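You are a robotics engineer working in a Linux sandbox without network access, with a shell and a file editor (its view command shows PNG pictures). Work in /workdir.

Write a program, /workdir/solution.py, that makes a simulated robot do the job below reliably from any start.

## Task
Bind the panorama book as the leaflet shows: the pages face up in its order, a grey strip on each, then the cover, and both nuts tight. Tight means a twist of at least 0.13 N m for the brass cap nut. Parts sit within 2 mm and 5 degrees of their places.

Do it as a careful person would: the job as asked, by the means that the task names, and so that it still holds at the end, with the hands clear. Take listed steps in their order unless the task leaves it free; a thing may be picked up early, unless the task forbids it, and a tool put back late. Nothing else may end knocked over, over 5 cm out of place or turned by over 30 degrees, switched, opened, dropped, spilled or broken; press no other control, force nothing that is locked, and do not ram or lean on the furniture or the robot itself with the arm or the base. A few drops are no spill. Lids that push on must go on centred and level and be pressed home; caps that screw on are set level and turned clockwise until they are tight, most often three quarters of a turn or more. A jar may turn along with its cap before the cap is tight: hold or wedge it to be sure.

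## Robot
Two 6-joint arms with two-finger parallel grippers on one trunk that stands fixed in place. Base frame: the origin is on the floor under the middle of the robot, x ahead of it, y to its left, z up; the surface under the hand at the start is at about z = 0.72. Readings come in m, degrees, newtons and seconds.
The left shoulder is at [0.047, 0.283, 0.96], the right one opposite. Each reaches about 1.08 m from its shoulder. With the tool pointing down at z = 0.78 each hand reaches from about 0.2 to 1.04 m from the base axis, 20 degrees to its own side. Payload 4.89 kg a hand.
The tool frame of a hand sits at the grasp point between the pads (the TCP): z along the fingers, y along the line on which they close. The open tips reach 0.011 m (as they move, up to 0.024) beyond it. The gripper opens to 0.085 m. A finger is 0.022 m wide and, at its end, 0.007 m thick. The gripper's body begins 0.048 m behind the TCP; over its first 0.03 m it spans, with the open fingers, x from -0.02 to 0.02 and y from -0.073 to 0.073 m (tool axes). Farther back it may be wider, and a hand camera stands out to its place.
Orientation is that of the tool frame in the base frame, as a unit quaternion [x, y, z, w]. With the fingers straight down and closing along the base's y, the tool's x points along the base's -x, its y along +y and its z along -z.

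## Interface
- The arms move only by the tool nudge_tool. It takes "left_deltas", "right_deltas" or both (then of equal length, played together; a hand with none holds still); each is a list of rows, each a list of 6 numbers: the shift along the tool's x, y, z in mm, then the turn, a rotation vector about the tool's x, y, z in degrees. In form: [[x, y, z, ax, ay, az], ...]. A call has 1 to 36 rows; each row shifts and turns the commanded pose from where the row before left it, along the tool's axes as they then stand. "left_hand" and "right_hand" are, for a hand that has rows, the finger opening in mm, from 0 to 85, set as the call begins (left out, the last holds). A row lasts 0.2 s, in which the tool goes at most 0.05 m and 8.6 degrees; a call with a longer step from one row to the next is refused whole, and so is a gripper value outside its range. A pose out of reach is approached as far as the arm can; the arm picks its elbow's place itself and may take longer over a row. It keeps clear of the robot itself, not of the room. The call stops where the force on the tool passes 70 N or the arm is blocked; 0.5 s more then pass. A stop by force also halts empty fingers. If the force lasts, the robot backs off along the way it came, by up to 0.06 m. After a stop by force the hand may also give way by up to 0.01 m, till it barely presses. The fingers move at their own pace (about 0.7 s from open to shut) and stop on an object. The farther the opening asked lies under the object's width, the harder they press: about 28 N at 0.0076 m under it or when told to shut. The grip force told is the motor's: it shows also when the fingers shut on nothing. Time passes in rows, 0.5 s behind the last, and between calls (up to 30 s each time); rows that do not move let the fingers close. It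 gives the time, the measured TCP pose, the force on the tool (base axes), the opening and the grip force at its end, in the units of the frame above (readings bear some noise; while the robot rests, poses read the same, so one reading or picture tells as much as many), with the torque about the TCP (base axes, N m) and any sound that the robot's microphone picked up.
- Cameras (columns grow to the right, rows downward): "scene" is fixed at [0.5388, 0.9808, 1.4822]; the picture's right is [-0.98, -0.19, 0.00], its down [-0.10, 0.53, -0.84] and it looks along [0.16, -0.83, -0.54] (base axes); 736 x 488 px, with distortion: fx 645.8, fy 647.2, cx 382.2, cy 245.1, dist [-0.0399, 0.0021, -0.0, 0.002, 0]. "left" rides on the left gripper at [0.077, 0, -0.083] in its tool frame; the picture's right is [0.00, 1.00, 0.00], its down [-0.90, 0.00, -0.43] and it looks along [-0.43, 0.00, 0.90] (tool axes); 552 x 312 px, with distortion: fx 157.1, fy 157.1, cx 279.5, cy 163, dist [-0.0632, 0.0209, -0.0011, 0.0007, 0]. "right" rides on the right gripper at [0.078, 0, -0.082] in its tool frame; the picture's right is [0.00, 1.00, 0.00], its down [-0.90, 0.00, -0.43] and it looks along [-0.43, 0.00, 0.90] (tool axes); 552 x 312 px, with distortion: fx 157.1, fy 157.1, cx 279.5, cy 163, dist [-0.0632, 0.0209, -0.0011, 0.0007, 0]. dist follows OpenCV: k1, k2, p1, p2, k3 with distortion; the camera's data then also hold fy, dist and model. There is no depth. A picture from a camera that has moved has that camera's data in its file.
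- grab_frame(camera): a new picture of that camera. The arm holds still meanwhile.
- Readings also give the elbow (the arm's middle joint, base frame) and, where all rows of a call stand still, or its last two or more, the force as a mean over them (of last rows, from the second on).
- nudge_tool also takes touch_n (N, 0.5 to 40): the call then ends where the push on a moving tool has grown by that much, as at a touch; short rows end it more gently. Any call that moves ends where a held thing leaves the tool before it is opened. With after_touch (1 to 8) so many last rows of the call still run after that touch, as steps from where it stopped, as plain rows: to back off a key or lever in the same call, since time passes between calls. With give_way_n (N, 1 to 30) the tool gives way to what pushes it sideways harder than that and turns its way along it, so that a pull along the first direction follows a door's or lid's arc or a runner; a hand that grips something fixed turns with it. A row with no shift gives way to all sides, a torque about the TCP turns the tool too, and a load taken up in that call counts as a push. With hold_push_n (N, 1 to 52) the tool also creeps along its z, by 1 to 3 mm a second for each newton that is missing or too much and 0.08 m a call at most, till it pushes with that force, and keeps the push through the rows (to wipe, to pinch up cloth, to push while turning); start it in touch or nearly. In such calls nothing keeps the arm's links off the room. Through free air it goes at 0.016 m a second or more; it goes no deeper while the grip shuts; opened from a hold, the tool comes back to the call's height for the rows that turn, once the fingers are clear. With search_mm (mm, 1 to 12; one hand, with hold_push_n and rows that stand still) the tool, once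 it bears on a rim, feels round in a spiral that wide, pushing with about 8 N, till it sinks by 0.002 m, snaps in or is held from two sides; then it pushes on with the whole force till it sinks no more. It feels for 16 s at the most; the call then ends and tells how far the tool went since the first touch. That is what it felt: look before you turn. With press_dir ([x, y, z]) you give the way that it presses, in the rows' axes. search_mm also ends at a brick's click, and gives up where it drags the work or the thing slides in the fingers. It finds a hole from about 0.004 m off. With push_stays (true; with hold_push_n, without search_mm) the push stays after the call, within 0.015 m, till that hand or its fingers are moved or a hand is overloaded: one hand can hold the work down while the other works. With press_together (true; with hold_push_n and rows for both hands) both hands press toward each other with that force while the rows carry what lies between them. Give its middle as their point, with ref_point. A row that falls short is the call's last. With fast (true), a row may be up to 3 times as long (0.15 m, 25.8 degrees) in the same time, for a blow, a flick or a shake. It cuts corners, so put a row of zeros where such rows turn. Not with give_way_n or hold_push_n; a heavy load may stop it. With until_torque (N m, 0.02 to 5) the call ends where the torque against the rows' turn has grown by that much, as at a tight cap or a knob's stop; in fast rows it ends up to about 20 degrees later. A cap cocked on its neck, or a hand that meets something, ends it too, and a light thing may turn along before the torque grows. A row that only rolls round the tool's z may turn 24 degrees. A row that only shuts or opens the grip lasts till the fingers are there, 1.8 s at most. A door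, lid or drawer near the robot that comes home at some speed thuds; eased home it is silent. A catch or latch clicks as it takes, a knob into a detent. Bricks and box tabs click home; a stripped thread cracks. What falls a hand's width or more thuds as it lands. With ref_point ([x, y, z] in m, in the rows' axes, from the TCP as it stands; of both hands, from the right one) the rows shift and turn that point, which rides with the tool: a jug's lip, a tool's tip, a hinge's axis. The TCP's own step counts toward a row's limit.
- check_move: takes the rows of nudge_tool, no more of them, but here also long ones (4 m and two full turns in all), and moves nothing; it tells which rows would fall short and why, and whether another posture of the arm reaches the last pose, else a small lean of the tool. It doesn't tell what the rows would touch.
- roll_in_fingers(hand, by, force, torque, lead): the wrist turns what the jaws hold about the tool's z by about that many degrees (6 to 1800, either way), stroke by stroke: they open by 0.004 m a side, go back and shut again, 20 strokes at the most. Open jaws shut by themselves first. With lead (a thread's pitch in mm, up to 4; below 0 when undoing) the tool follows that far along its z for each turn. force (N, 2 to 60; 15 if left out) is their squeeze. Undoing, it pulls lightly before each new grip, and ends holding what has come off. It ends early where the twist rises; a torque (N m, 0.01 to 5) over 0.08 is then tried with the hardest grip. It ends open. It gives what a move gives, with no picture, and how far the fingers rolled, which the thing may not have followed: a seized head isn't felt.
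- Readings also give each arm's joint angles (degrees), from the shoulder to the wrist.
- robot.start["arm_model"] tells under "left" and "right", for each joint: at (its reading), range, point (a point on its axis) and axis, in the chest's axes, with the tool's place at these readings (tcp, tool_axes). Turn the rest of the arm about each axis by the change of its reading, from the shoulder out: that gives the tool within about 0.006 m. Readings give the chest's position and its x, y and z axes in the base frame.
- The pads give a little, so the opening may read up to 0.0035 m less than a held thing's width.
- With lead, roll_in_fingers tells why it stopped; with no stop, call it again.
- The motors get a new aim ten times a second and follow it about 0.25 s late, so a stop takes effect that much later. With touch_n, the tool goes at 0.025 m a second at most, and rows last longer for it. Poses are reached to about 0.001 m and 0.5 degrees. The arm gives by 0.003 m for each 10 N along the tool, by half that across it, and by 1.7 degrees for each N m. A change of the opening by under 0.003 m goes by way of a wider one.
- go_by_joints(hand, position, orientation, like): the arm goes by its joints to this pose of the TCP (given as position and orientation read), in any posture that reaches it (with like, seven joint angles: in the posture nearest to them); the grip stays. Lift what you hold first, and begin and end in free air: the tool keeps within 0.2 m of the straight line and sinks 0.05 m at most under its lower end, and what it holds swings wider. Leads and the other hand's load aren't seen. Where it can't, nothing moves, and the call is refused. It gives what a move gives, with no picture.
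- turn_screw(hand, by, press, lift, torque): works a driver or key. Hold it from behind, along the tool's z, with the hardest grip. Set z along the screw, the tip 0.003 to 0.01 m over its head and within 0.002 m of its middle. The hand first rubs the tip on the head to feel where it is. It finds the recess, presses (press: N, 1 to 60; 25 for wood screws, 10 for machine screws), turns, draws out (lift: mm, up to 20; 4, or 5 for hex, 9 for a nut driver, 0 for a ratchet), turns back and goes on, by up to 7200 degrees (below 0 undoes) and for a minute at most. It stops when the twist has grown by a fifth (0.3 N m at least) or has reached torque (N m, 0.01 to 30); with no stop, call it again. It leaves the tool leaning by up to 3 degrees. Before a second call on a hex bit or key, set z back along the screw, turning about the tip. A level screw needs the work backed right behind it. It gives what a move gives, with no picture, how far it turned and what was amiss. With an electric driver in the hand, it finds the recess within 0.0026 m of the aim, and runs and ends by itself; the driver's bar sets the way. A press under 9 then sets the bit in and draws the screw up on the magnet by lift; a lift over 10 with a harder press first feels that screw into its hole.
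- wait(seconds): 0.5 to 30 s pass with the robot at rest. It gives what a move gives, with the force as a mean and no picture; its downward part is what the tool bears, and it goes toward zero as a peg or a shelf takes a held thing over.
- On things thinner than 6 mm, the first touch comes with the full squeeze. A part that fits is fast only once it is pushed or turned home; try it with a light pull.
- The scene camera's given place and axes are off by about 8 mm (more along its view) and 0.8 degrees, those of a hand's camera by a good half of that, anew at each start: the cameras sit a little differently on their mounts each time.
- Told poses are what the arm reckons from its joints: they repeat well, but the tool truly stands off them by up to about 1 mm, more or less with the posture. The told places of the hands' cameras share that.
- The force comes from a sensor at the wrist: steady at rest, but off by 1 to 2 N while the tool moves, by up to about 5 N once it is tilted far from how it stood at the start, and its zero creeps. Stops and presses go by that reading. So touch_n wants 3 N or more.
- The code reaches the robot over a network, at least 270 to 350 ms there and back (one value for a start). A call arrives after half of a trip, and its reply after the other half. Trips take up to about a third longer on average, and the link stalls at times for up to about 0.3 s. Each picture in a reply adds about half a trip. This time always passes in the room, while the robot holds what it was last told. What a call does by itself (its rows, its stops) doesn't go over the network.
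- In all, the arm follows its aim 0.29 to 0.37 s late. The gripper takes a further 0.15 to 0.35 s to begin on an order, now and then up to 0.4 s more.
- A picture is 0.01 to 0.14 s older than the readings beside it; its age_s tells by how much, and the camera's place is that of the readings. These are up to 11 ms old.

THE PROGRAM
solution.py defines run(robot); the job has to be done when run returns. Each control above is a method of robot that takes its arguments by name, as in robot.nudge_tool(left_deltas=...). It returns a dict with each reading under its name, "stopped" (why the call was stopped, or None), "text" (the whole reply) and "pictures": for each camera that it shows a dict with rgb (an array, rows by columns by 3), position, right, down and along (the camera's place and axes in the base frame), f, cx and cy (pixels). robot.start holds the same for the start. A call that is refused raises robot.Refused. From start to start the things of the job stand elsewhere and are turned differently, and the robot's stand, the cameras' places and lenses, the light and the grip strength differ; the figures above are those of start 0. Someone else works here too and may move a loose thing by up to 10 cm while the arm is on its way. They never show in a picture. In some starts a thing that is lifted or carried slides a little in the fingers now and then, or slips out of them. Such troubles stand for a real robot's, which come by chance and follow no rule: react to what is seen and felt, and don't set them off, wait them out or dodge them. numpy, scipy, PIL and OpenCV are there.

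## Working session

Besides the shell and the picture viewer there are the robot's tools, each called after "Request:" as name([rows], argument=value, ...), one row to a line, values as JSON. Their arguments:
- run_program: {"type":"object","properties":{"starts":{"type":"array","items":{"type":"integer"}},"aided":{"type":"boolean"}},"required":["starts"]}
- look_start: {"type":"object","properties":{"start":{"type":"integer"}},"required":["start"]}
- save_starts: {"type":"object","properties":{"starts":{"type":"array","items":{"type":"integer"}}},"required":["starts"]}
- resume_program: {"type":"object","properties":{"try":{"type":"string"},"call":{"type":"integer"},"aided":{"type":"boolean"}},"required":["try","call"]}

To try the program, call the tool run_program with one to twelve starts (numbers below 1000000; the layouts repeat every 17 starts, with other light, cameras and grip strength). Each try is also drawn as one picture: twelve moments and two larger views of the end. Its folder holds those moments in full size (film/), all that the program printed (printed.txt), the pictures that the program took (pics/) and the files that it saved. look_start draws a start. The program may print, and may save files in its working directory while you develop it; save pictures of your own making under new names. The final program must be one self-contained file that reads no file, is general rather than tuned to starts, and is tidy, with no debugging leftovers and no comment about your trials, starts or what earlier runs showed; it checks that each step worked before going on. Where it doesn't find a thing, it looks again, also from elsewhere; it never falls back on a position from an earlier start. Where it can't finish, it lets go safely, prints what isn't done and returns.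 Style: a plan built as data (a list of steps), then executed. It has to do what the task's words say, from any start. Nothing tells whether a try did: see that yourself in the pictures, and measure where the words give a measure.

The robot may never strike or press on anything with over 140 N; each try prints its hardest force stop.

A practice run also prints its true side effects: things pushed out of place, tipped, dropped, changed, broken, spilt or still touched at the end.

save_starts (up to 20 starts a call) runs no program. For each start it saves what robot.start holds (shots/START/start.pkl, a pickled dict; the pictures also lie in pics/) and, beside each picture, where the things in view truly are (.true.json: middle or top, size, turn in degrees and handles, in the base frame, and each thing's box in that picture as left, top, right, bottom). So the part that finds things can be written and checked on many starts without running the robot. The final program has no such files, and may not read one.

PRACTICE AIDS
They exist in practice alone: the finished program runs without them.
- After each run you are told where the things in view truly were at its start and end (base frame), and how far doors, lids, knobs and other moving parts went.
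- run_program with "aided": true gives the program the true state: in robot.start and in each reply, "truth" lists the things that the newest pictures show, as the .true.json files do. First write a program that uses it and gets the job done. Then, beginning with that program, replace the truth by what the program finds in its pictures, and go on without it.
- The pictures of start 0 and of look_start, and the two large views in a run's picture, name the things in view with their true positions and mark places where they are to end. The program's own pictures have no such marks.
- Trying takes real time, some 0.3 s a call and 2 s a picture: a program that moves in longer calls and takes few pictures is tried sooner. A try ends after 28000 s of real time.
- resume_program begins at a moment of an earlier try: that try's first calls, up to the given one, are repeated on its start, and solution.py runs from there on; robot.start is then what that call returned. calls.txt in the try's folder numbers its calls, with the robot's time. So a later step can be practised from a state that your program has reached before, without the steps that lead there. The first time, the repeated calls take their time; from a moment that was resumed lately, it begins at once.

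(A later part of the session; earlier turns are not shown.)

View /workdir/v/a.png

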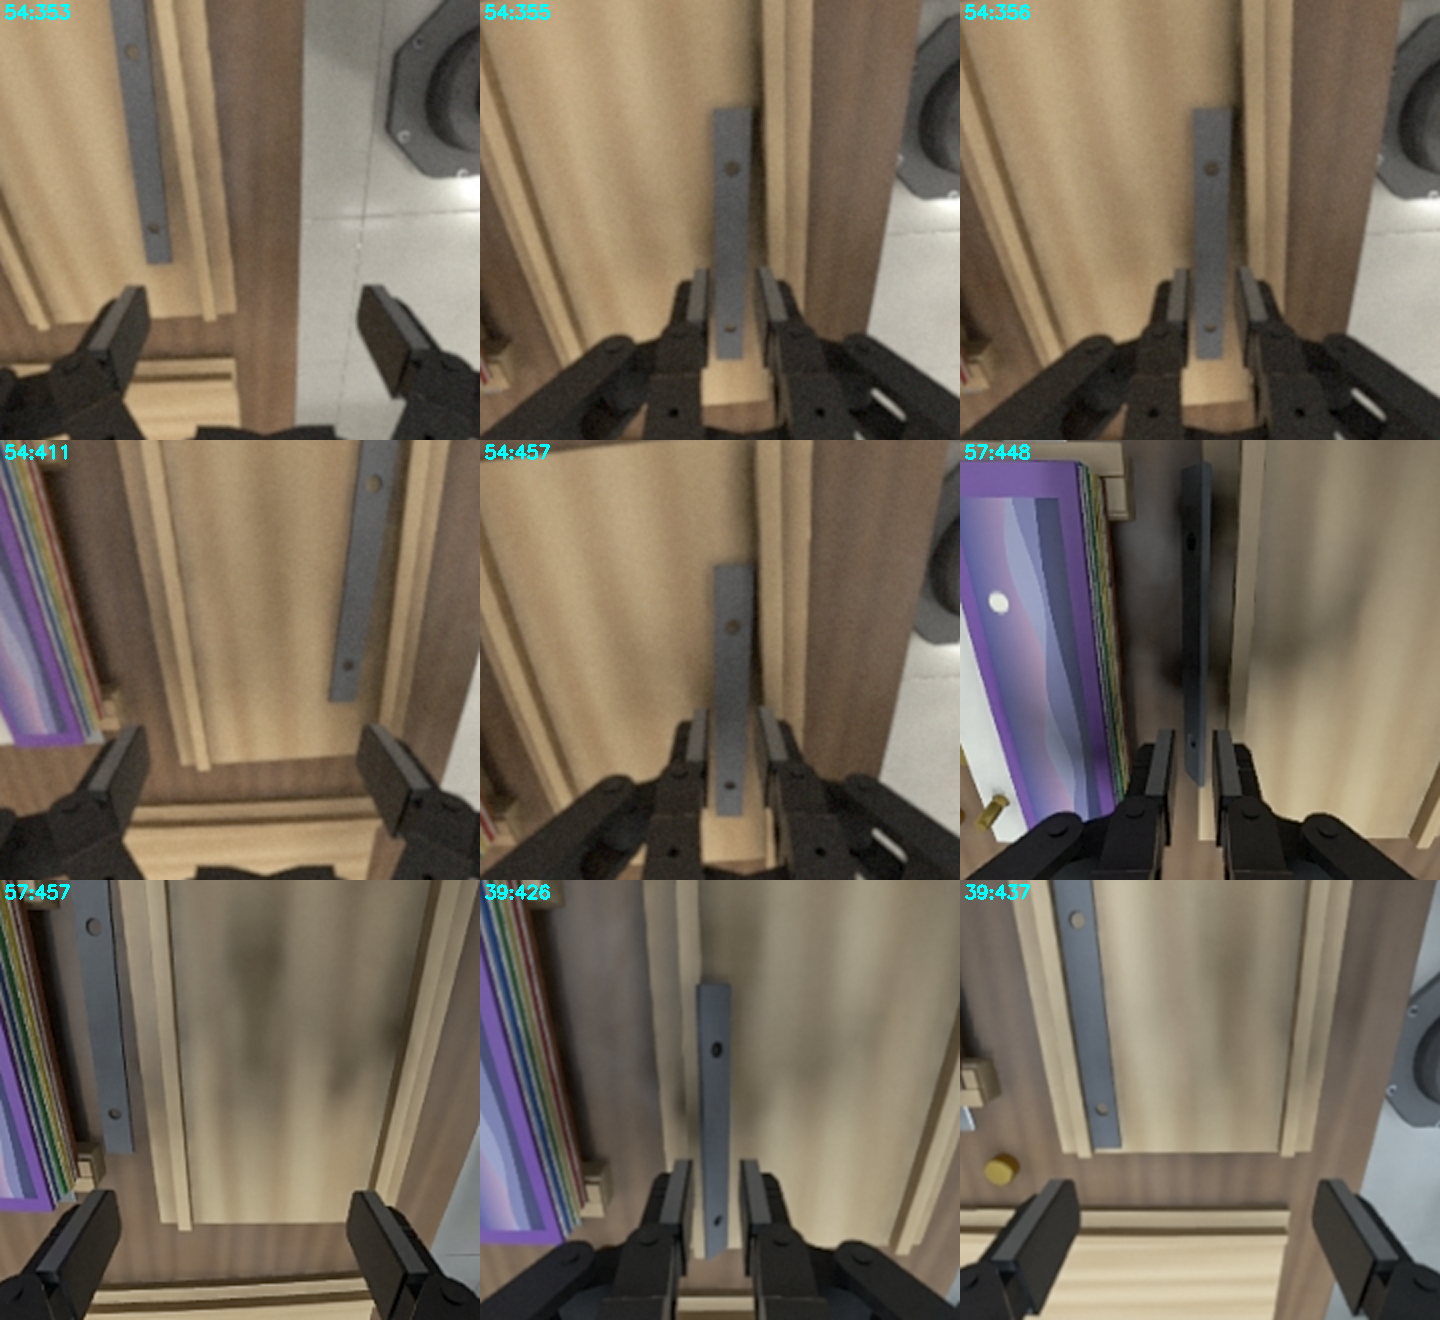

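```bash
cd /workdir; ls; wc -l src/*; cat src/10_base.py src/20_camera.py src/30_shapes.py
```

```text
dev
pics
runs
shots
solution.py
src
start0
v
   125 src/10_base.py
   250 src/20_camera.py
   271 src/30_shapes.py
   298 src/35_scene.py
   153 src/40_arm.py
   201 src/45_grasps.py
   805 src/50_job.py
  2103 total
"""Binds the panorama book: five pages with a strip on each, the cover, two cap nuts.

The hand cameras are calibrated on the spot, the loose parts are found by colour and measured by
fitting their edges, and each step of PLAN is then picked, threaded on the posts and checked.
Lengths are in mm and poses are 4 x 4 matrices in the base frame unless said otherwise.
"""
import copy
import itertools
from dataclasses import dataclass, replace
from functools import cached_property

import cv2
import numpy as np
from scipy.optimize import least_squares
from scipy.spatial.transform import Rotation

PAGE_ORDER = ("red", "yellow", "green", "blue", "purple")
PLAN = [{"do": "survey"},
        *({"do": "thread", "part": part} for page in PAGE_ORDER for part in (page, "strip")),
        {"do": "thread", "part": "cover"},
        *({"do": "screw", "post": post} for post in (0, 1)),
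        *({"do": "tighten", "post": post} for post in (1, 0, 1)),
        {"do": "withdraw"}]

TABLE = 720.0
UP = np.array([0.0, 0.0, 1.0])


class Trouble(Exception):
    """A step did not work out as it should."""


# ---------------------------------------------------------------------------------- geometry

def pose(position=(0, 0, 0), axes=None):
    matrix = np.eye(4)
    matrix[:3, 3] = position
    if axes is not None:
        matrix[:3, :3] = axes
    return matrix


def poses(positions, axes=np.eye(3)):
    matrices = np.tile(np.eye(4), (len(positions), 1, 1))
    matrices[:, :3, :3], matrices[:, :3, 3] = axes, positions
    return matrices


def turn(axis, degrees):
    return pose(axes=Rotation.from_euler(axis, degrees, degrees=True).as_matrix())


def twist(vector):
    """The pose for a shift and a rotation vector (radians)."""
    return pose(vector[:3], Rotation.from_rotvec(vector[3:6]).as_matrix())


def untwist(matrix):
    return np.r_[matrix[:3, 3], Rotation.from_matrix(matrix[:3, :3]).as_rotvec()]


def inverse(matrix):
    return pose(-matrix[:3, :3].T @ matrix[:3, 3], matrix[:3, :3].T)


def apply(matrix, points):
    return np.asarray(points, float) @ matrix[:3, :3].T + matrix[:3, 3]


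def shifted(matrix, shift):
    return pose(shift) @ matrix


def levelled(matrix, height):
    return pose(np.r_[matrix[:2, 3], height]) @ turn("z", heading(matrix))


def distance(first, second):
    return np.linalg.norm((first - second)[:3, 3])


def unit(vectors):
    return vectors / np.maximum(np.linalg.norm(vectors, axis=-1, keepdims=True), 1e-12)


def wrap(degrees):
    return (degrees + 180.0) % 360.0 - 180.0


def heading(matrix):
    return np.degrees(np.arctan2(matrix[1, 0], matrix[0, 0]))


def slope(matrix):
    """Angle between the pose's z axis and the vertical, whichever way up."""
    return np.degrees(np.arccos(min(1.0, abs(matrix[2, 2]))))


def lattice(*axes):
    return np.stack(np.meshgrid(*axes, indexing="ij"), -1).reshape(-1, len(axes)).astype(float)


def corners(box):
    return lattice(box[0:2], box[2:4], box[4:6])


FINGERS_DOWN = turn("y", 180)


def tool_pose(position, yaw, lean=(0.0, 0.0)):
    """Fingers down, turned by yaw, then leant by a level rotation vector (radians)."""
    return twist(np.r_[position, lean, 0.0]) @ turn("z", yaw) @ FINGERS_DOWN


def yaw_and_lean(tool):
    axis = np.cross(-UP, tool[:3, 2])
    lean = unit(axis) * np.arccos(np.clip(-tool[2, 2], -1, 1))
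    return heading(twist(np.r_[0, 0, 0, -lean]) @ tool @ FINGERS_DOWN), lean[:2]


def tip_reach(opening):
    """How far the finger tips stand beyond the TCP; they swing forward as they close."""
    return float(np.interp(opening, (0, 16, 26, 40, 48, 56, 63, 70, 78, 85),
                           (24.0, 24.3, 23.8, 22.5, 21.3, 19.8, 18.2, 16.3, 13.6, 10.8)))


# ----------------------------------------------------------------------------------- cameras

def told_pose(picture):
    axes = Rotation.from_matrix(np.c_[picture["right"], picture["down"], picture["along"]])
    return pose(np.array(picture["position"]) * 1000, axes.as_matrix())


def sample(image, pixels, order=cv2.INTER_LINEAR):
    """The image at an array of pixel places (two axes or more); zero outside it."""
    flat = np.asarray(pixels, np.float32).reshape(len(pixels), -1, 2)
    values = cv2.remap(image, flat[..., 0], flat[..., 1], order)
    return values.reshape(pixels.shape[:-1] + image.shape[2:])


def peak(curves):
    """Place of each curve's maximum, to a fraction of a step."""
    rows = np.arange(len(curves))
    best = np.clip(curves.argmax(1), 1, curves.shape[1] - 2)
    left, middle, right = (curves[rows, best + k] for k in (-1, 0, 1))
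    return best + np.clip(0.5 * (left - right) / np.minimum(left - 2 * middle + right, -1e-9), -1, 1)


def tamed(misfits):
    """Misfits rescaled so that the large ones count little in a sum of squares."""
    return np.sign(misfits) * np.sqrt(np.log1p(misfits ** 2))


class Camera:
    """A hand camera. `told` is its place on the tool as told; `fix` takes that to the true one."""

    def __init__(self, picture, tool):
        self.told = inverse(tool) @ told_pose(picture)
        self.fix, self.tone = np.eye(4), np.zeros(3)
        self.focal = np.array([picture["f"], picture["fy"]])
        self.centre = np.array([picture["cx"], picture["cy"]])
        self.dist = picture["dist"]
        self.shape = picture["rgb"].shape[:2]
        grid = lattice(range(self.shape[0]), range(self.shape[1]))[:, ::-1].reshape(*self.shape, 2)
        self.rays = np.dstack([(grid - self.centre) / self.focal, np.ones(self.shape)])
        for _ in range(12):
            self.rays[..., :2] -= 0.7 * (self.pixels(self.rays) - grid) / self.focal

    @property
    def mount(self):
        return self.told @ self.fix

    def pixels(self, points):
        """Where points, given in the camera's own frame, appear."""
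        k1, k2, p1, p2, k3 = self.dist
        depth = np.maximum(points[..., 2], 1.0)
        x, y = points[..., 0] / depth, points[..., 1] / depth
        r = np.minimum(x * x + y * y, 9.0)
        gain = 1 + r * (k1 + r * (k2 + r * k3))
        return self.centre + self.focal * np.stack([x * gain + 2 * p1 * x * y + p2 * (r + 2 * x * x),
                                                    y * gain + 2 * p2 * x * y + p1 * (r + 2 * y * y)], -1)

    def clear_of_gripper(self, opening):
        """1 where the picture shows the room, 0 where it shows the gripper."""
        clear = np.ones(self.shape, np.uint8)
        tip, half = tip_reach(opening), opening / 2
        shapes = [corners((-20, 20, -42, 42, -80, -62))]
        for side in (-1, 1):
            shapes.append(corners((-11.5, 11.5, half - 0.3, half + 9, tip - 40, tip + 0.5)) * (1, side, 1))
            shapes.append(np.r_[corners((-15, 15, half + 3, half + 20, tip - 45, tip - 24)),
                                corners((-20, 20, 8, 66, -72, -60))] * (1, side, 1))
        for shape in shapes:
            outline = self.pixels(apply(inverse(self.mount), shape))
            cv2.fillConvexPoly(clear, cv2.convexHull(outline.round().astype(np.int32)), 0)
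        clear[[0, -1]] = clear[:, [0, -1]] = 0
        return cv2.erode(clear, np.ones((3, 3), np.uint8)).astype(np.float32)

    def finger_edges(self, views, reach):
        """Points on the edges of the open fingers, where the pictures show them, and the normals."""
        image = np.median([view.rgb.mean(2) for view in views], 0).astype(np.float32)
        half = np.mean([view.opening for view in views]) / 2
        tip = tip_reach(2 * half)
        edges = [edge for y in (-half, half) for edge in (
            ((7, y, tip), (-7, y, tip), (0, 0, 1)), ((-11, y, tip - 6), (-11, y, tip - 34), (-1, 0, 0)))]
        points = np.vstack([np.linspace(a, b, 8) for a, b, _ in edges])
        along = np.repeat([unit(np.subtract(b, a)) for a, b, _ in edges], 8, 0)
        outward = np.repeat([out for _, _, out in edges], 8, 0)
        places, normals = edge_normals(lambda p: self.pixels(apply(inverse(self.mount), p)), points, along, outward)
        steps = np.arange(-reach - 1, reach + 1.01, 0.25)
        profiles = sample(image, places[:, None] + steps[:, None] * normals[:, None], cv2.INTER_CUBIC)
        found = steps[2] + 0.25 * peak(profiles[:, 4:] - profiles[:, :-4])
        return points, places + found[:, None] * normals, normals

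    def calibrate(self, views):
        """Finds the camera's true place from spots that two pictures share and from the fingers."""
        told = np.array([view.told for view in views])
        terms = np.vstack([np.c_[axes[:3, :3] @ self.told[:3, :3].T, np.eye(3)[:, :2]] for axes in told])
        spans = np.hstack([view.told[:3, 3] - view.reading for view in views])
        self.told = pose(np.linalg.lstsq(terms, spans, rcond=None)[0][:3], self.told[:3, :3])
        state = np.zeros(6)
        for reach in (9, 4, 2):
            if reach > 2:
                first, second, rays, partners = shared_spots(views)
            points, places, normals = self.finger_edges(views, reach)

            def misfit(x):
                eyes = told @ twist(x)
                skew = unit(np.cross(np.einsum("nij,nj->ni", eyes[first, :3, :3], rays),
                                     np.einsum("nij,nj->ni", eyes[second, :3, :3], partners)))
                gaps = np.sum(skew * (eyes[first, :3, 3] - eyes[second, :3, 3]), 1)
                fingers = np.sum((self.pixels(apply(inverse(self.told @ twist(x)), points)) - places) * normals, 1)
                return np.r_[tamed(gaps / 0.3) * np.sqrt(60 / len(gaps)), tamed(fingers / (0.25 * reach)) * 2,
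                             x / (12, 12, 12, 0.02, 0.02, 0.02)]

            state = least_squares(misfit, state, x_scale=(1, 1, 1, 0.005, 0.005, 0.005)).x
            self.fix = twist(state)
        for view in views:
            view.clear = self.clear_of_gripper(view.opening)
        self.tone = table_tone(views)


def edge_normals(project, points, along, outward):
    """Pixels of points on edges, and the edges' outward normals in the picture."""
    places = project(points)
    normals = unit(project(points + 0.1 * along) - places)[:, ::-1] * (1, -1)
    return places, normals * np.sign(np.sum(normals * (project(points + 0.1 * outward) - places), 1))[:, None]


def shared_spots(views):
    """Marked spots of the table that pairs of views both show: the two views, and a ray in each."""
    centre = np.mean([view.pose[:3, 3] for view in views], 0)
    size = 600
    origin = np.array([centre[0] - size / 2, centre[1] - size / 2, TABLE + 15])
    ground = (origin + lattice(range(size), range(size), [0])).reshape(size, size, 3)
    maps, masks = [], []
    for view in views:
        pixels = view.project(ground)
        maps.append(sample(view.rgb.mean(2), pixels, cv2.INTER_CUBIC))
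        near = np.linalg.norm(ground[..., :2] - view.pose[:2, 3], axis=-1) < 200
        mask = (sample(view.clear, pixels) > 0.99) & near & (pixels[..., 1] < 230)
        masks.append(cv2.erode(mask.astype(np.uint8), np.ones((15, 15), np.uint8)))
    pairs = []
    for i, j in itertools.permutations(range(len(views)), 2):
        both = masks[i] & masks[j]
        if both.sum() < 3000:
            continue
        a, b = (np.clip(maps[k] * 100 / maps[k][both > 0].mean(), 0, 255).astype(np.uint8) for k in (i, j))
        spots = cv2.goodFeaturesToTrack(a, 40, 0.03, 8, mask=both, blockSize=5)
        if spots is None:
            continue
        there, found, _ = cv2.calcOpticalFlowPyrLK(a, b, spots, None, winSize=(11, 11), maxLevel=2)
        back, again, _ = cv2.calcOpticalFlowPyrLK(b, a, there, None, winSize=(11, 11), maxLevel=2)
        for k in np.flatnonzero(found[:, 0] & again[:, 0] & (np.linalg.norm(back - spots, axis=2)[:, 0] < 0.3)):
            pairs.append([i, j] + [apply(inverse(views[n].pose), origin + (spot[k, 0, 1], spot[k, 0, 0], 0))
                                   for n, spot in ((i, spots), (j, there))])
    if len(pairs) < 30:
        raise Trouble("the pictures share too little to calibrate the camera")
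    return [np.array(column) for column in zip(*pairs)]


# Each colour runs from a dull to a vivid shade of (log red/green, log blue/green), has a spread
# round that line, and a log brightness. All are taken relative to the table top.
COLOURS = {
    "table": ((-0.05, 0.08), (0.06, -0.10), 0.025, -0.05),
    "wood": ((-0.08, -0.02), (0.02, -0.24), 0.025, 0.35),
    "white": ((-0.21, 0.16), (-0.18, 0.11), 0.030, 0.85),
    "grey": ((-0.21, 0.21), (-0.26, 0.28), 0.037, 0.10),
    "leather": ((0.24, 0.02), (0.44, -0.27), 0.050, -0.10),
    "red": ((0.60, 0.14), (1.00, 0.12), 0.090, -0.10),
    "yellow": ((-0.03, -0.46), (-0.01, -1.20), 0.070, 0.25),
    "green": ((-0.55, -0.13), (-1.05, -0.38), 0.090, -0.10),
    "blue": ((-0.46, 0.62), (-0.75, 0.82), 0.070, 0.00),
    "purple": ((0.06, 0.65), (0.23, 1.03), 0.080, 0.10),
    "gleam": ((-0.24, -0.02), (-0.16, -0.45), 0.040, 1.00),
}
BLENDS = {**{colour: (colour,) for colour in COLOURS if colour != "gleam"},
          "ground": ("table", "wood"), "brass": ("yellow", "gleam")}
LAYER = {colour: index for index, colour in enumerate(BLENDS)}


def log_colours(rgb):
    red, green, blue = np.moveaxis(np.log(rgb + 4), -1, 0)
    return np.stack([red - green, blue - green, (red + green + blue) / 3], -1)


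def table_tone(views):
    """The colour that most of the table under the views has."""
    tones = []
    for view in views:
        pixels = view.project(lattice(*(np.arange(-150, 151, 10) + c for c in view.pose[:2, 3]), [TABLE]))[None]
        tones.append(log_colours(sample(view.rgb, pixels)[sample(view.clear, pixels) > 0.99]))
    tones = np.vstack(tones)
    tones = tones[(np.abs(tones[:, 0] - 0.28) < 0.18) & (np.abs(tones[:, 1] + 0.28) < 0.22)]
    if len(tones) < 100:
        raise Trouble("the table is not in view")
    tone = np.median(tones, 0)
    for _ in range(3):
        tone = np.median(tones[(tones[:, 2] < tone[2] + 0.2) & (tones[:, 2] > tone[2] - 0.4)
                               & (tones[:, 0] + tones[:, 1] > tone[0] + tone[1] - 0.06)], 0)
    return tone


class View:
    """One picture of a hand camera."""

    def __init__(self, picture, camera, opening, reading):
        self.camera, self.opening, self.reading = camera, opening, reading
        self.told = told_pose(picture)
        self.rgb = picture["rgb"].astype(np.float32)
        self.clear = camera.clear_of_gripper(opening)

    @property
    def pose(self):
        return self.told @ self.camera.fix

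    @property
    def tool(self):
        return self.pose @ inverse(self.camera.mount)

    def project(self, points):
        return self.camera.pixels(apply(inverse(self.pose), points))

    def shows(self, place, box):
        """Which pixels look into a box that is given in the frame `place`."""
        frame = inverse(place) @ self.pose
< truncated lines 363-378 >
...her, how surely each pixel has that colour (0 to 255)."""
        tones = log_colours(cv2.GaussianBlur(self.rgb, (0, 0), 0.6)) - np.float32(self.camera.tone)
        chroma, brightness = tones[..., :2], tones[..., 2]
        odds = {}
        for colour, (dull, vivid, spread, level) in COLOURS.items():
            line, offset = np.float32(np.subtract(vivid, dull)), chroma - np.float32(dull)
            offset -= np.clip(offset @ line / (line @ line), 0, 1)[..., None] * line
            misfit = (offset ** 2).sum(2) / spread ** 2 + np.maximum((brightness - level) / 0.3, (level - brightness) / 0.55) ** 2
            odds[colour] = (1 + misfit / 8) ** -4
        total = sum(odds.values()) + 1e-3 + 0.05 * (brightness < -1)
        return np.vstack([(255 * sum(odds[colour] for colour in blend) / total).astype(np.uint8) for blend in BLENDS.values()])

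    def colour_at(self, pixels, layer):
        rows = np.clip(pixels[..., 1], 0, len(self.rgb) - 1) + len(self.rgb) * layer
        return sample(self.layers, np.stack([pixels[..., 0], rows], -1)) / 255

# ------------------------------------------------------------------------------------ shapes
# A part's frame lies in the middle of its underside: x along its length, y toward its holes.

HALF_LENGTH, HALF_WIDTH = 70.0, 28.0
HOLE_X, HOLE_Y, HOLE_RADIUS = 45.0, 20.0, 3.25
PAGE, HINGE, STRIP, COVER, NUT = 5.5, 2.0, 3.5, 4.0, 11.5
NUT_RADIUS, POST_RADIUS, POST = 9.0, 2.5, 39.0
BED = 20.0
BOARD, RAIL = 8.0, 17.0
RESTS = ("rest", "short rest")
RISE = {"strip": STRIP, "cover": COVER, "nut": 0.0, **dict.fromkeys(PAGE_ORDER, HINGE)}
SLIDING = np.array([1, 1, 0, 0, 0, 1])
OPPONENTS = np.array([(1, -1, 0), (0, -1, 1), (0.13, 0.13, 0.13)]).T


def line(colour, start, end, z, drop=0.0, rim=True, spacing=7.0):
    """Edge points, with the named colour to the left of the way from start to end.

    A row holds: point, direction, outward normal, height of the side that shares its colour, radius (of an
    upright rod), colour layer, and whether the colour ends there.
    """
    start, end = np.r_[start, z][:3], np.r_[end, z][:3]
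    count = max(5, round(np.linalg.norm(end - start) / spacing))
    along = unit(end - start)
    return [np.r_[start + (end - start) * (k + 0.5) / count, along, unit(np.cross(along, UP)), drop, 0, LAYER[colour], rim]
            for k in range(count)]


def chain(colour, points, z, drop=0.0, **options):
    return [row for a, b in zip(points, points[1:]) for row in line(colour, a, b, z, drop, **options)]


def frame(colour, x, y0, y1, z, drop=0.0, **options):
    return chain(colour, [(-x, y0), (x, y0), (x, y1), (-x, y1), (-x, y0)], z, drop, **options)


def circle(colour, centre, radius, z, drop=0.0, count=8, rim=True):
    """Edge points round a disc, or round a hole if the radius is negative."""
    angles = np.arange(count) * 2 * np.pi / count
    return [np.r_[np.r_[centre, z] + radius * out, np.cross(UP, out), out, drop, 0, LAYER[colour], rim]
            for out in np.c_[np.cos(angles), np.sin(angles), 0 * angles]]


def holes(colour, y, z):
    return [row for x in (-HOLE_X, HOLE_X) for row in circle(colour, (x, y), -HOLE_RADIUS, z, rim=False)]


def posts(level=0.0):
    sides = [np.r_[x, HOLE_Y, z, UP, 0, 0, 0, 0, side * POST_RADIUS, LAYER["brass"], 0]
             for x in (-HOLE_X, HOLE_X) for side in (-1, 1) for z in np.linspace(level + 4, POST - 1, 14)]
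    return sides + [row for x in (-HOLE_X, HOLE_X) for row in circle("brass", (x, HOLE_Y), POST_RADIUS, POST, rim=False)]


class Shape:
    """What is known of a kind of thing: its solids, its edges and how it may lie."""

    def __init__(self, solids, edges, levels, play, marks=(), insets=(2.5,), ground="ground", half_turn=False):
        self.solids, self.levels, self.half_turn = solids, levels, half_turn
        self.play = np.r_[play[:3], np.radians(play[3:])]
        self.set_edges(edges)
        points, outward, layer = self.points[self.rim], self.outward[self.rim], self.layer[self.rim]
        inside = np.vstack([points - inset * outward for inset in insets])
        outside = np.vstack([points + (inset + 2) * outward for inset in insets])
        layer = np.tile(layer, len(insets))
        spots = [(inside, layer, 1.0), (inside, LAYER[ground], -0.7), (outside, layer, -0.6)]
        spots += [(np.linspace(a, b, 8), LAYER[colour], weight) for colour, a, b, weight in marks]
        self.spots = np.vstack([p for p, _, _ in spots])
        self.spot_layer = np.hstack([np.broadcast_to(k, len(p)) for p, k, _ in spots])
        self.spot_weight = np.hstack([np.full(len(p), w) for p, _, w in spots]) / len(inside)
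        self.inside = slice(len(inside))
        # When a part leans steeply, its side comes into view, and the spots beside it have to make way.
        self.spot_dodge = np.zeros_like(self.spots)
        self.spot_dodge[2 * len(inside):3 * len(inside), 2] = -5 * np.tile(outward[:, 1], len(insets))
        self.corners = np.vstack([corners(box) for box in solids])
        self.top = self.corners[:, 2].max()

    def set_edges(self, edges):
        rows = np.array(edges)
        self.points, self.along, self.outward = rows[:, 0:3], rows[:, 3:6], rows[:, 6:9]
        self.drop, self.radius, self.layer, self.rim = rows[:, 9], rows[:, 10], rows[:, 11].astype(int), rows[:, 12] > 0

    @cached_property
    def face(self):
        """Points all over the top."""
        return np.vstack([lattice(*(np.linspace(a + 1, b - 1, int(b - a) // 4 + 1) for a, b in (box[0:2], box[2:4])), [box[5]])
                          for box in self.solids])

    @property
    def sole(self):
        return self.face * (1, 1, 0)

    def outline(self, place, view):
        """The edge points that make the shape's outline in a view, and their outward normals."""
        sight = apply(inverse(place), view.pose[:3, 3]) - self.points
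        outward = self.outward + np.sign(self.radius)[:, None] * unit(np.cross(sight, UP))
        lit = self.rim & (self.outward @ place[2, :3] > 0.35)
        lowered = np.where(lit, self.points[:, 2], self.drop) * (np.sum(sight * self.outward, 1) > 0)
        return self.points + np.abs(self.radius)[:, None] * outward - lowered[:, None] * UP, outward


LOOSE = dict(levels=(1, 9, 18), play=(4, 4, 5, 12, 5, 4))
X, Y = HALF_LENGTH, HALF_WIDTH


def page_shape(colour):
    edges = (frame(colour, X, -Y, 10, PAGE, PAGE / 2) + holes("white", HOLE_Y, HINGE)
             + chain("white", [(X, 10), (X, Y), (-X, Y), (-X, 10)], HINGE)
             + frame(colour, 62, -23, 5, PAGE, rim=False, spacing=12))
    return Shape([(-X, X, -Y, 10, 0, PAGE), (-X, X, 10, Y, 0, HINGE)], edges, **LOOSE)


def rest_shape(half):
    return Shape([(-75, 75, -half, half, 0, BOARD)] + [(x - 4, x + 4, -half, half, BOARD, RAIL) for x in (-56, 56)],
                 frame("wood", 75, -half, half, BOARD, BOARD, spacing=12), (0,), (4, 4, 0, 0, 0, 3),
                 [(colour, (x, -half + 22, BOARD), (x, half - 22, BOARD), weight)
                  for x in (-45, -15, 15, 45) for colour, weight in (("wood", 1.5), ("table", -1.5))],
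                 insets=(3, 10), ground="table", half_turn=True)


SHAPES = {colour: page_shape(colour) for colour in PAGE_ORDER}
SHAPES["strip"] = Shape([(-X, X, -8, 8, 0, STRIP)], frame("grey", X, -8, 8, STRIP, spacing=5.5) + holes("grey", 0, STRIP),
                        marks=[("grey", (x, -0.5, STRIP), (x, 0.5, STRIP), -0.2) for x in (-HOLE_X, HOLE_X)], half_turn=True, **LOOSE)
SHAPES["cover"] = Shape([(-X, X, -Y, Y, 0, COVER)], frame("leather", X, -Y, Y, COVER, COVER) + holes("leather", HOLE_Y, COVER),
                        marks=[("leather", (-40, y, COVER), (40, y, COVER), np.sign(y)) for y in (-11, -7, 9, 13)], **LOOSE)
SHAPES["nut"] = Shape([(-NUT_RADIUS, NUT_RADIUS, -NUT_RADIUS, NUT_RADIUS, 0, NUT)],
                      circle("brass", (0, 0), NUT_RADIUS - 0.7, NUT, count=24), (0, 8), (3, 3, 0, 0, 0, 0), insets=(3,))
SHAPES["book"] = Shape([(-X - 11, X + 11, -35, 35, -BED, 0), (-X - 11, -X, -35, 35, 0, 10), (X, X + 11, -35, 35, 0, 10)]
                       + [(x - 2.5, x + 2.5, HOLE_Y - 2.5, HOLE_Y + 2.5, 0, POST) for x in (-HOLE_X, HOLE_X)],
                       frame("leather", X, -Y, Y, 0, COVER / 2) + posts(), (BED,), (3, 3, 1, 0, 0, 3),
                       [("wood", (x, -25, 6), (x, 25, 6), 1) for x in (-76, 76)]
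                       + [("brass", (x, HOLE_Y, POST - 9), (x, HOLE_Y, POST - 1), 3) for x in (-HOLE_X, HOLE_X)], ground="table")
SHAPES["rest"] = rest_shape(125)
SHAPES["short rest"] = rest_shape(115)
SHAPES["leaflet"] = Shape([(-215, 215, z * 0.47 - 4, 190, 0, z + 15) for z in range(0, 260, 15)], line("white", (-210, 0), (210, 0), 0, spacing=12), (0,), (8, 4, 0, 0, 0, 2), insets=(4,))


@dataclass(eq=False)
class Thing:
    """A thing on the table. `under` names the part that hides some of it."""
    kind: str
    pose: np.ndarray
    score: float = 0.0
    closeups: tuple = ()
    under: str = None

    @property
    def shape(self):
        return SHAPES[self.kind]

    @property
    def centre(self):
        return apply(self.pose, (0, 0, self.shape.top / 2))

    def seen_by(self, camera):
        return any(view.camera is camera for view in self.closeups)


# ------------------------------------------------------------------------- finding the things

def best_views(thing, views, count=4):
    """The views that show most of a thing, from nearest by, each with a weight."""
    points = apply(thing.pose, thing.shape.points)
    rated = []
    for view in views:
        shown = sample(view.clear, view.project(points)[None]).mean()
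        sight = view.pose[:3, 3] - points.mean(0)
        if shown > 0.3 and np.hypot(*sight[:2]) < 60 + 1.3 * sight[2]:
            rated.append((shown * sight[2] / np.linalg.norm(sight) ** 2, view))
    return sorted(rated, key=lambda pair: -pair[0])[:count]


def spot_values(shape, places, rated):
    """For each of several poses and each spot of the shape: how well it is seen, and in its colour."""
    steepness = np.interp(places[:, 2, 1], (-0.85, -0.55, 0.55, 0.85), (-1, 0, 0, 1))
    spots = shape.spots + steepness[:, None, None] * shape.spot_dodge
    points = spots @ places[:, :3, :3].transpose(0, 2, 1) + places[:, None, :3, 3]
    seen = coloured = 0.0
    for weight, view in rated:
        pixels = view.project(points)
        shown = weight * sample(view.clear, pixels)
        seen, coloured = seen + shown, coloured + shown * view.colour_at(pixels, shape.spot_layer)
    return seen / rated[0][0], coloured / (seen + 0.02 * rated[0][0])


def rate(thing, views):
    """How much of the thing the views can show, and how well that matches (1 at best)."""
    rated = best_views(thing, views)
    if not rated:
        return 0.0, 0.0
    shape = thing.shape
    seen, values = (row[0] for row in spot_values(shape, thing.pose[None], rated))
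    shown = np.mean(seen[shape.inside] > 0.3)
    return shown, values @ shape.spot_weight / max(shown, 0.5)


def settle(thing, views, play, rounds=10):
    """Moves a thing to where its colours match best, by random search."""
    rated, shape = best_views(thing, views), thing.shape
    if not rated:
        return thing
    chance = np.random.default_rng(0)
    mean = np.zeros(6)
    for _ in range(rounds):
        trials = mean + play * np.r_[np.zeros((1, 6)), chance.normal(size=(59, 6))]
        places = thing.pose @ poses(trials[:, :3], Rotation.from_rotvec(trials[:, 3:]).as_matrix())
        lowest = (places[:, 2, :3] @ shape.corners.T).min(1) + places[:, 2, 3]
        scores = spot_values(shape, places, rated)[1] @ shape.spot_weight - 0.03 * np.maximum(0, TABLE - 1 - lowest)
        elite = trials[np.argsort(-scores)[:10]]
        play = 0.45 * play + 0.55 * np.sqrt(np.mean((elite - (mean + elite.mean(0)) / 2) ** 2, 0))
        mean = elite.mean(0)
    return Thing(thing.kind, thing.pose @ twist(mean))


def find_edges(shape, place, view, reach):
    """Points of the shape's outline, where the picture shows them, their normals and weights."""
    points, outward = shape.outline(place, view)
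    places, normals = edge_normals(lambda p: view.project(apply(place, p)), points, shape.along, outward)
    steps = np.arange(-reach - 2, reach + 2.01, 0.5)
    pixels = places[:, None] + steps[:, None] * normals[:, None]
    shades = sample(view.rgb, pixels, cv2.INTER_CUBIC)
    shades /= shades.mean(1, keepdims=True) + 4
    change = np.linalg.norm((shades[:, 6:-2] - shades[:, 2:-6]) @ OPPONENTS, axis=2)
    colour = view.colour_at(pixels, shape.layer[:, None])
    ending = np.where(shape.rim[:, None], np.maximum(colour[:, :-8] - colour[:, 8:], 0), 0.7)
    nearness = np.exp(-0.5 * (steps[4:-4] / reach) ** 2)
    best = (np.sqrt(change) * ending * nearness).argmax(1)
    rows = np.arange(len(best))
    found = peak(change * (np.abs(np.arange(change.shape[1]) - best[:, None]) <= 2))
    weights = ending[rows, best] * np.minimum(change[rows, best] / 0.12, 1) * (np.abs(steps[4] + 0.5 * found) < reach - 0.4)
    places = places + (steps[4] + 0.5 * found)[:, None] * normals
    weights *= sample(view.clear, places[None])[0] > 0.99
    keep = weights > 0.2
    return points[keep], places[keep], normals[keep], weights[keep]


def fit_edges(shape, place, views, play=None, reaches=(4, 2.5, 2)):
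    """The pose, near the given one, at which the shape's edges lie on those in the pictures."""
    play = shape.play if play is None else play
    state = np.zeros(6)
    for reach in reaches:
        found = [(view, *find_edges(shape, place @ twist(state * play), view, reach)) for view in views]

        def misfit(x):
            moved = place @ twist(x * play)
            gaps = [weights * tamed(np.sum((view.project(apply(moved, points)) - places) * normals, 1) / (0.25 * reach))
                    for view, points, places, normals, weights in found]
            return np.hstack([gap * np.sqrt(25 / max(len(gap), 25)) for gap in gaps] + [x / 2])

        state = least_squares(misfit, state, max_nfev=12).x
    return place @ twist(state * play)


def edges_met(shape, place, view):
    """How many of the shape's edge points lie right on an edge in the picture."""
    points, places, normals, weights = find_edges(shape, place, view, 2)
    return weights @ np.exp(-(np.sum((view.project(apply(place, points)) - places) * normals, 1) / 0.6) ** 2)


def measure(thing, views, spread=1.0, freedom=1):
    """The thing as the views show it, searched for round the given pose."""
    shape = thing.shape
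    if spread:
        thing = settle(thing, views, shape.play * freedom * spread)
    chosen = [view for _, view in best_views(thing, views)]
    place = fit_edges(shape, thing.pose, chosen, shape.play * freedom)
    if shape.play[3] and apply(place, shape.corners * (1, 1, 0))[:, 2].max() < TABLE + 4:
        place = fit_edges(shape, levelled(place, TABLE), chosen, shape.play * SLIDING)
    thing = Thing(thing.kind, place)
    thing.score = rate(thing, views)[1]
    return thing
```

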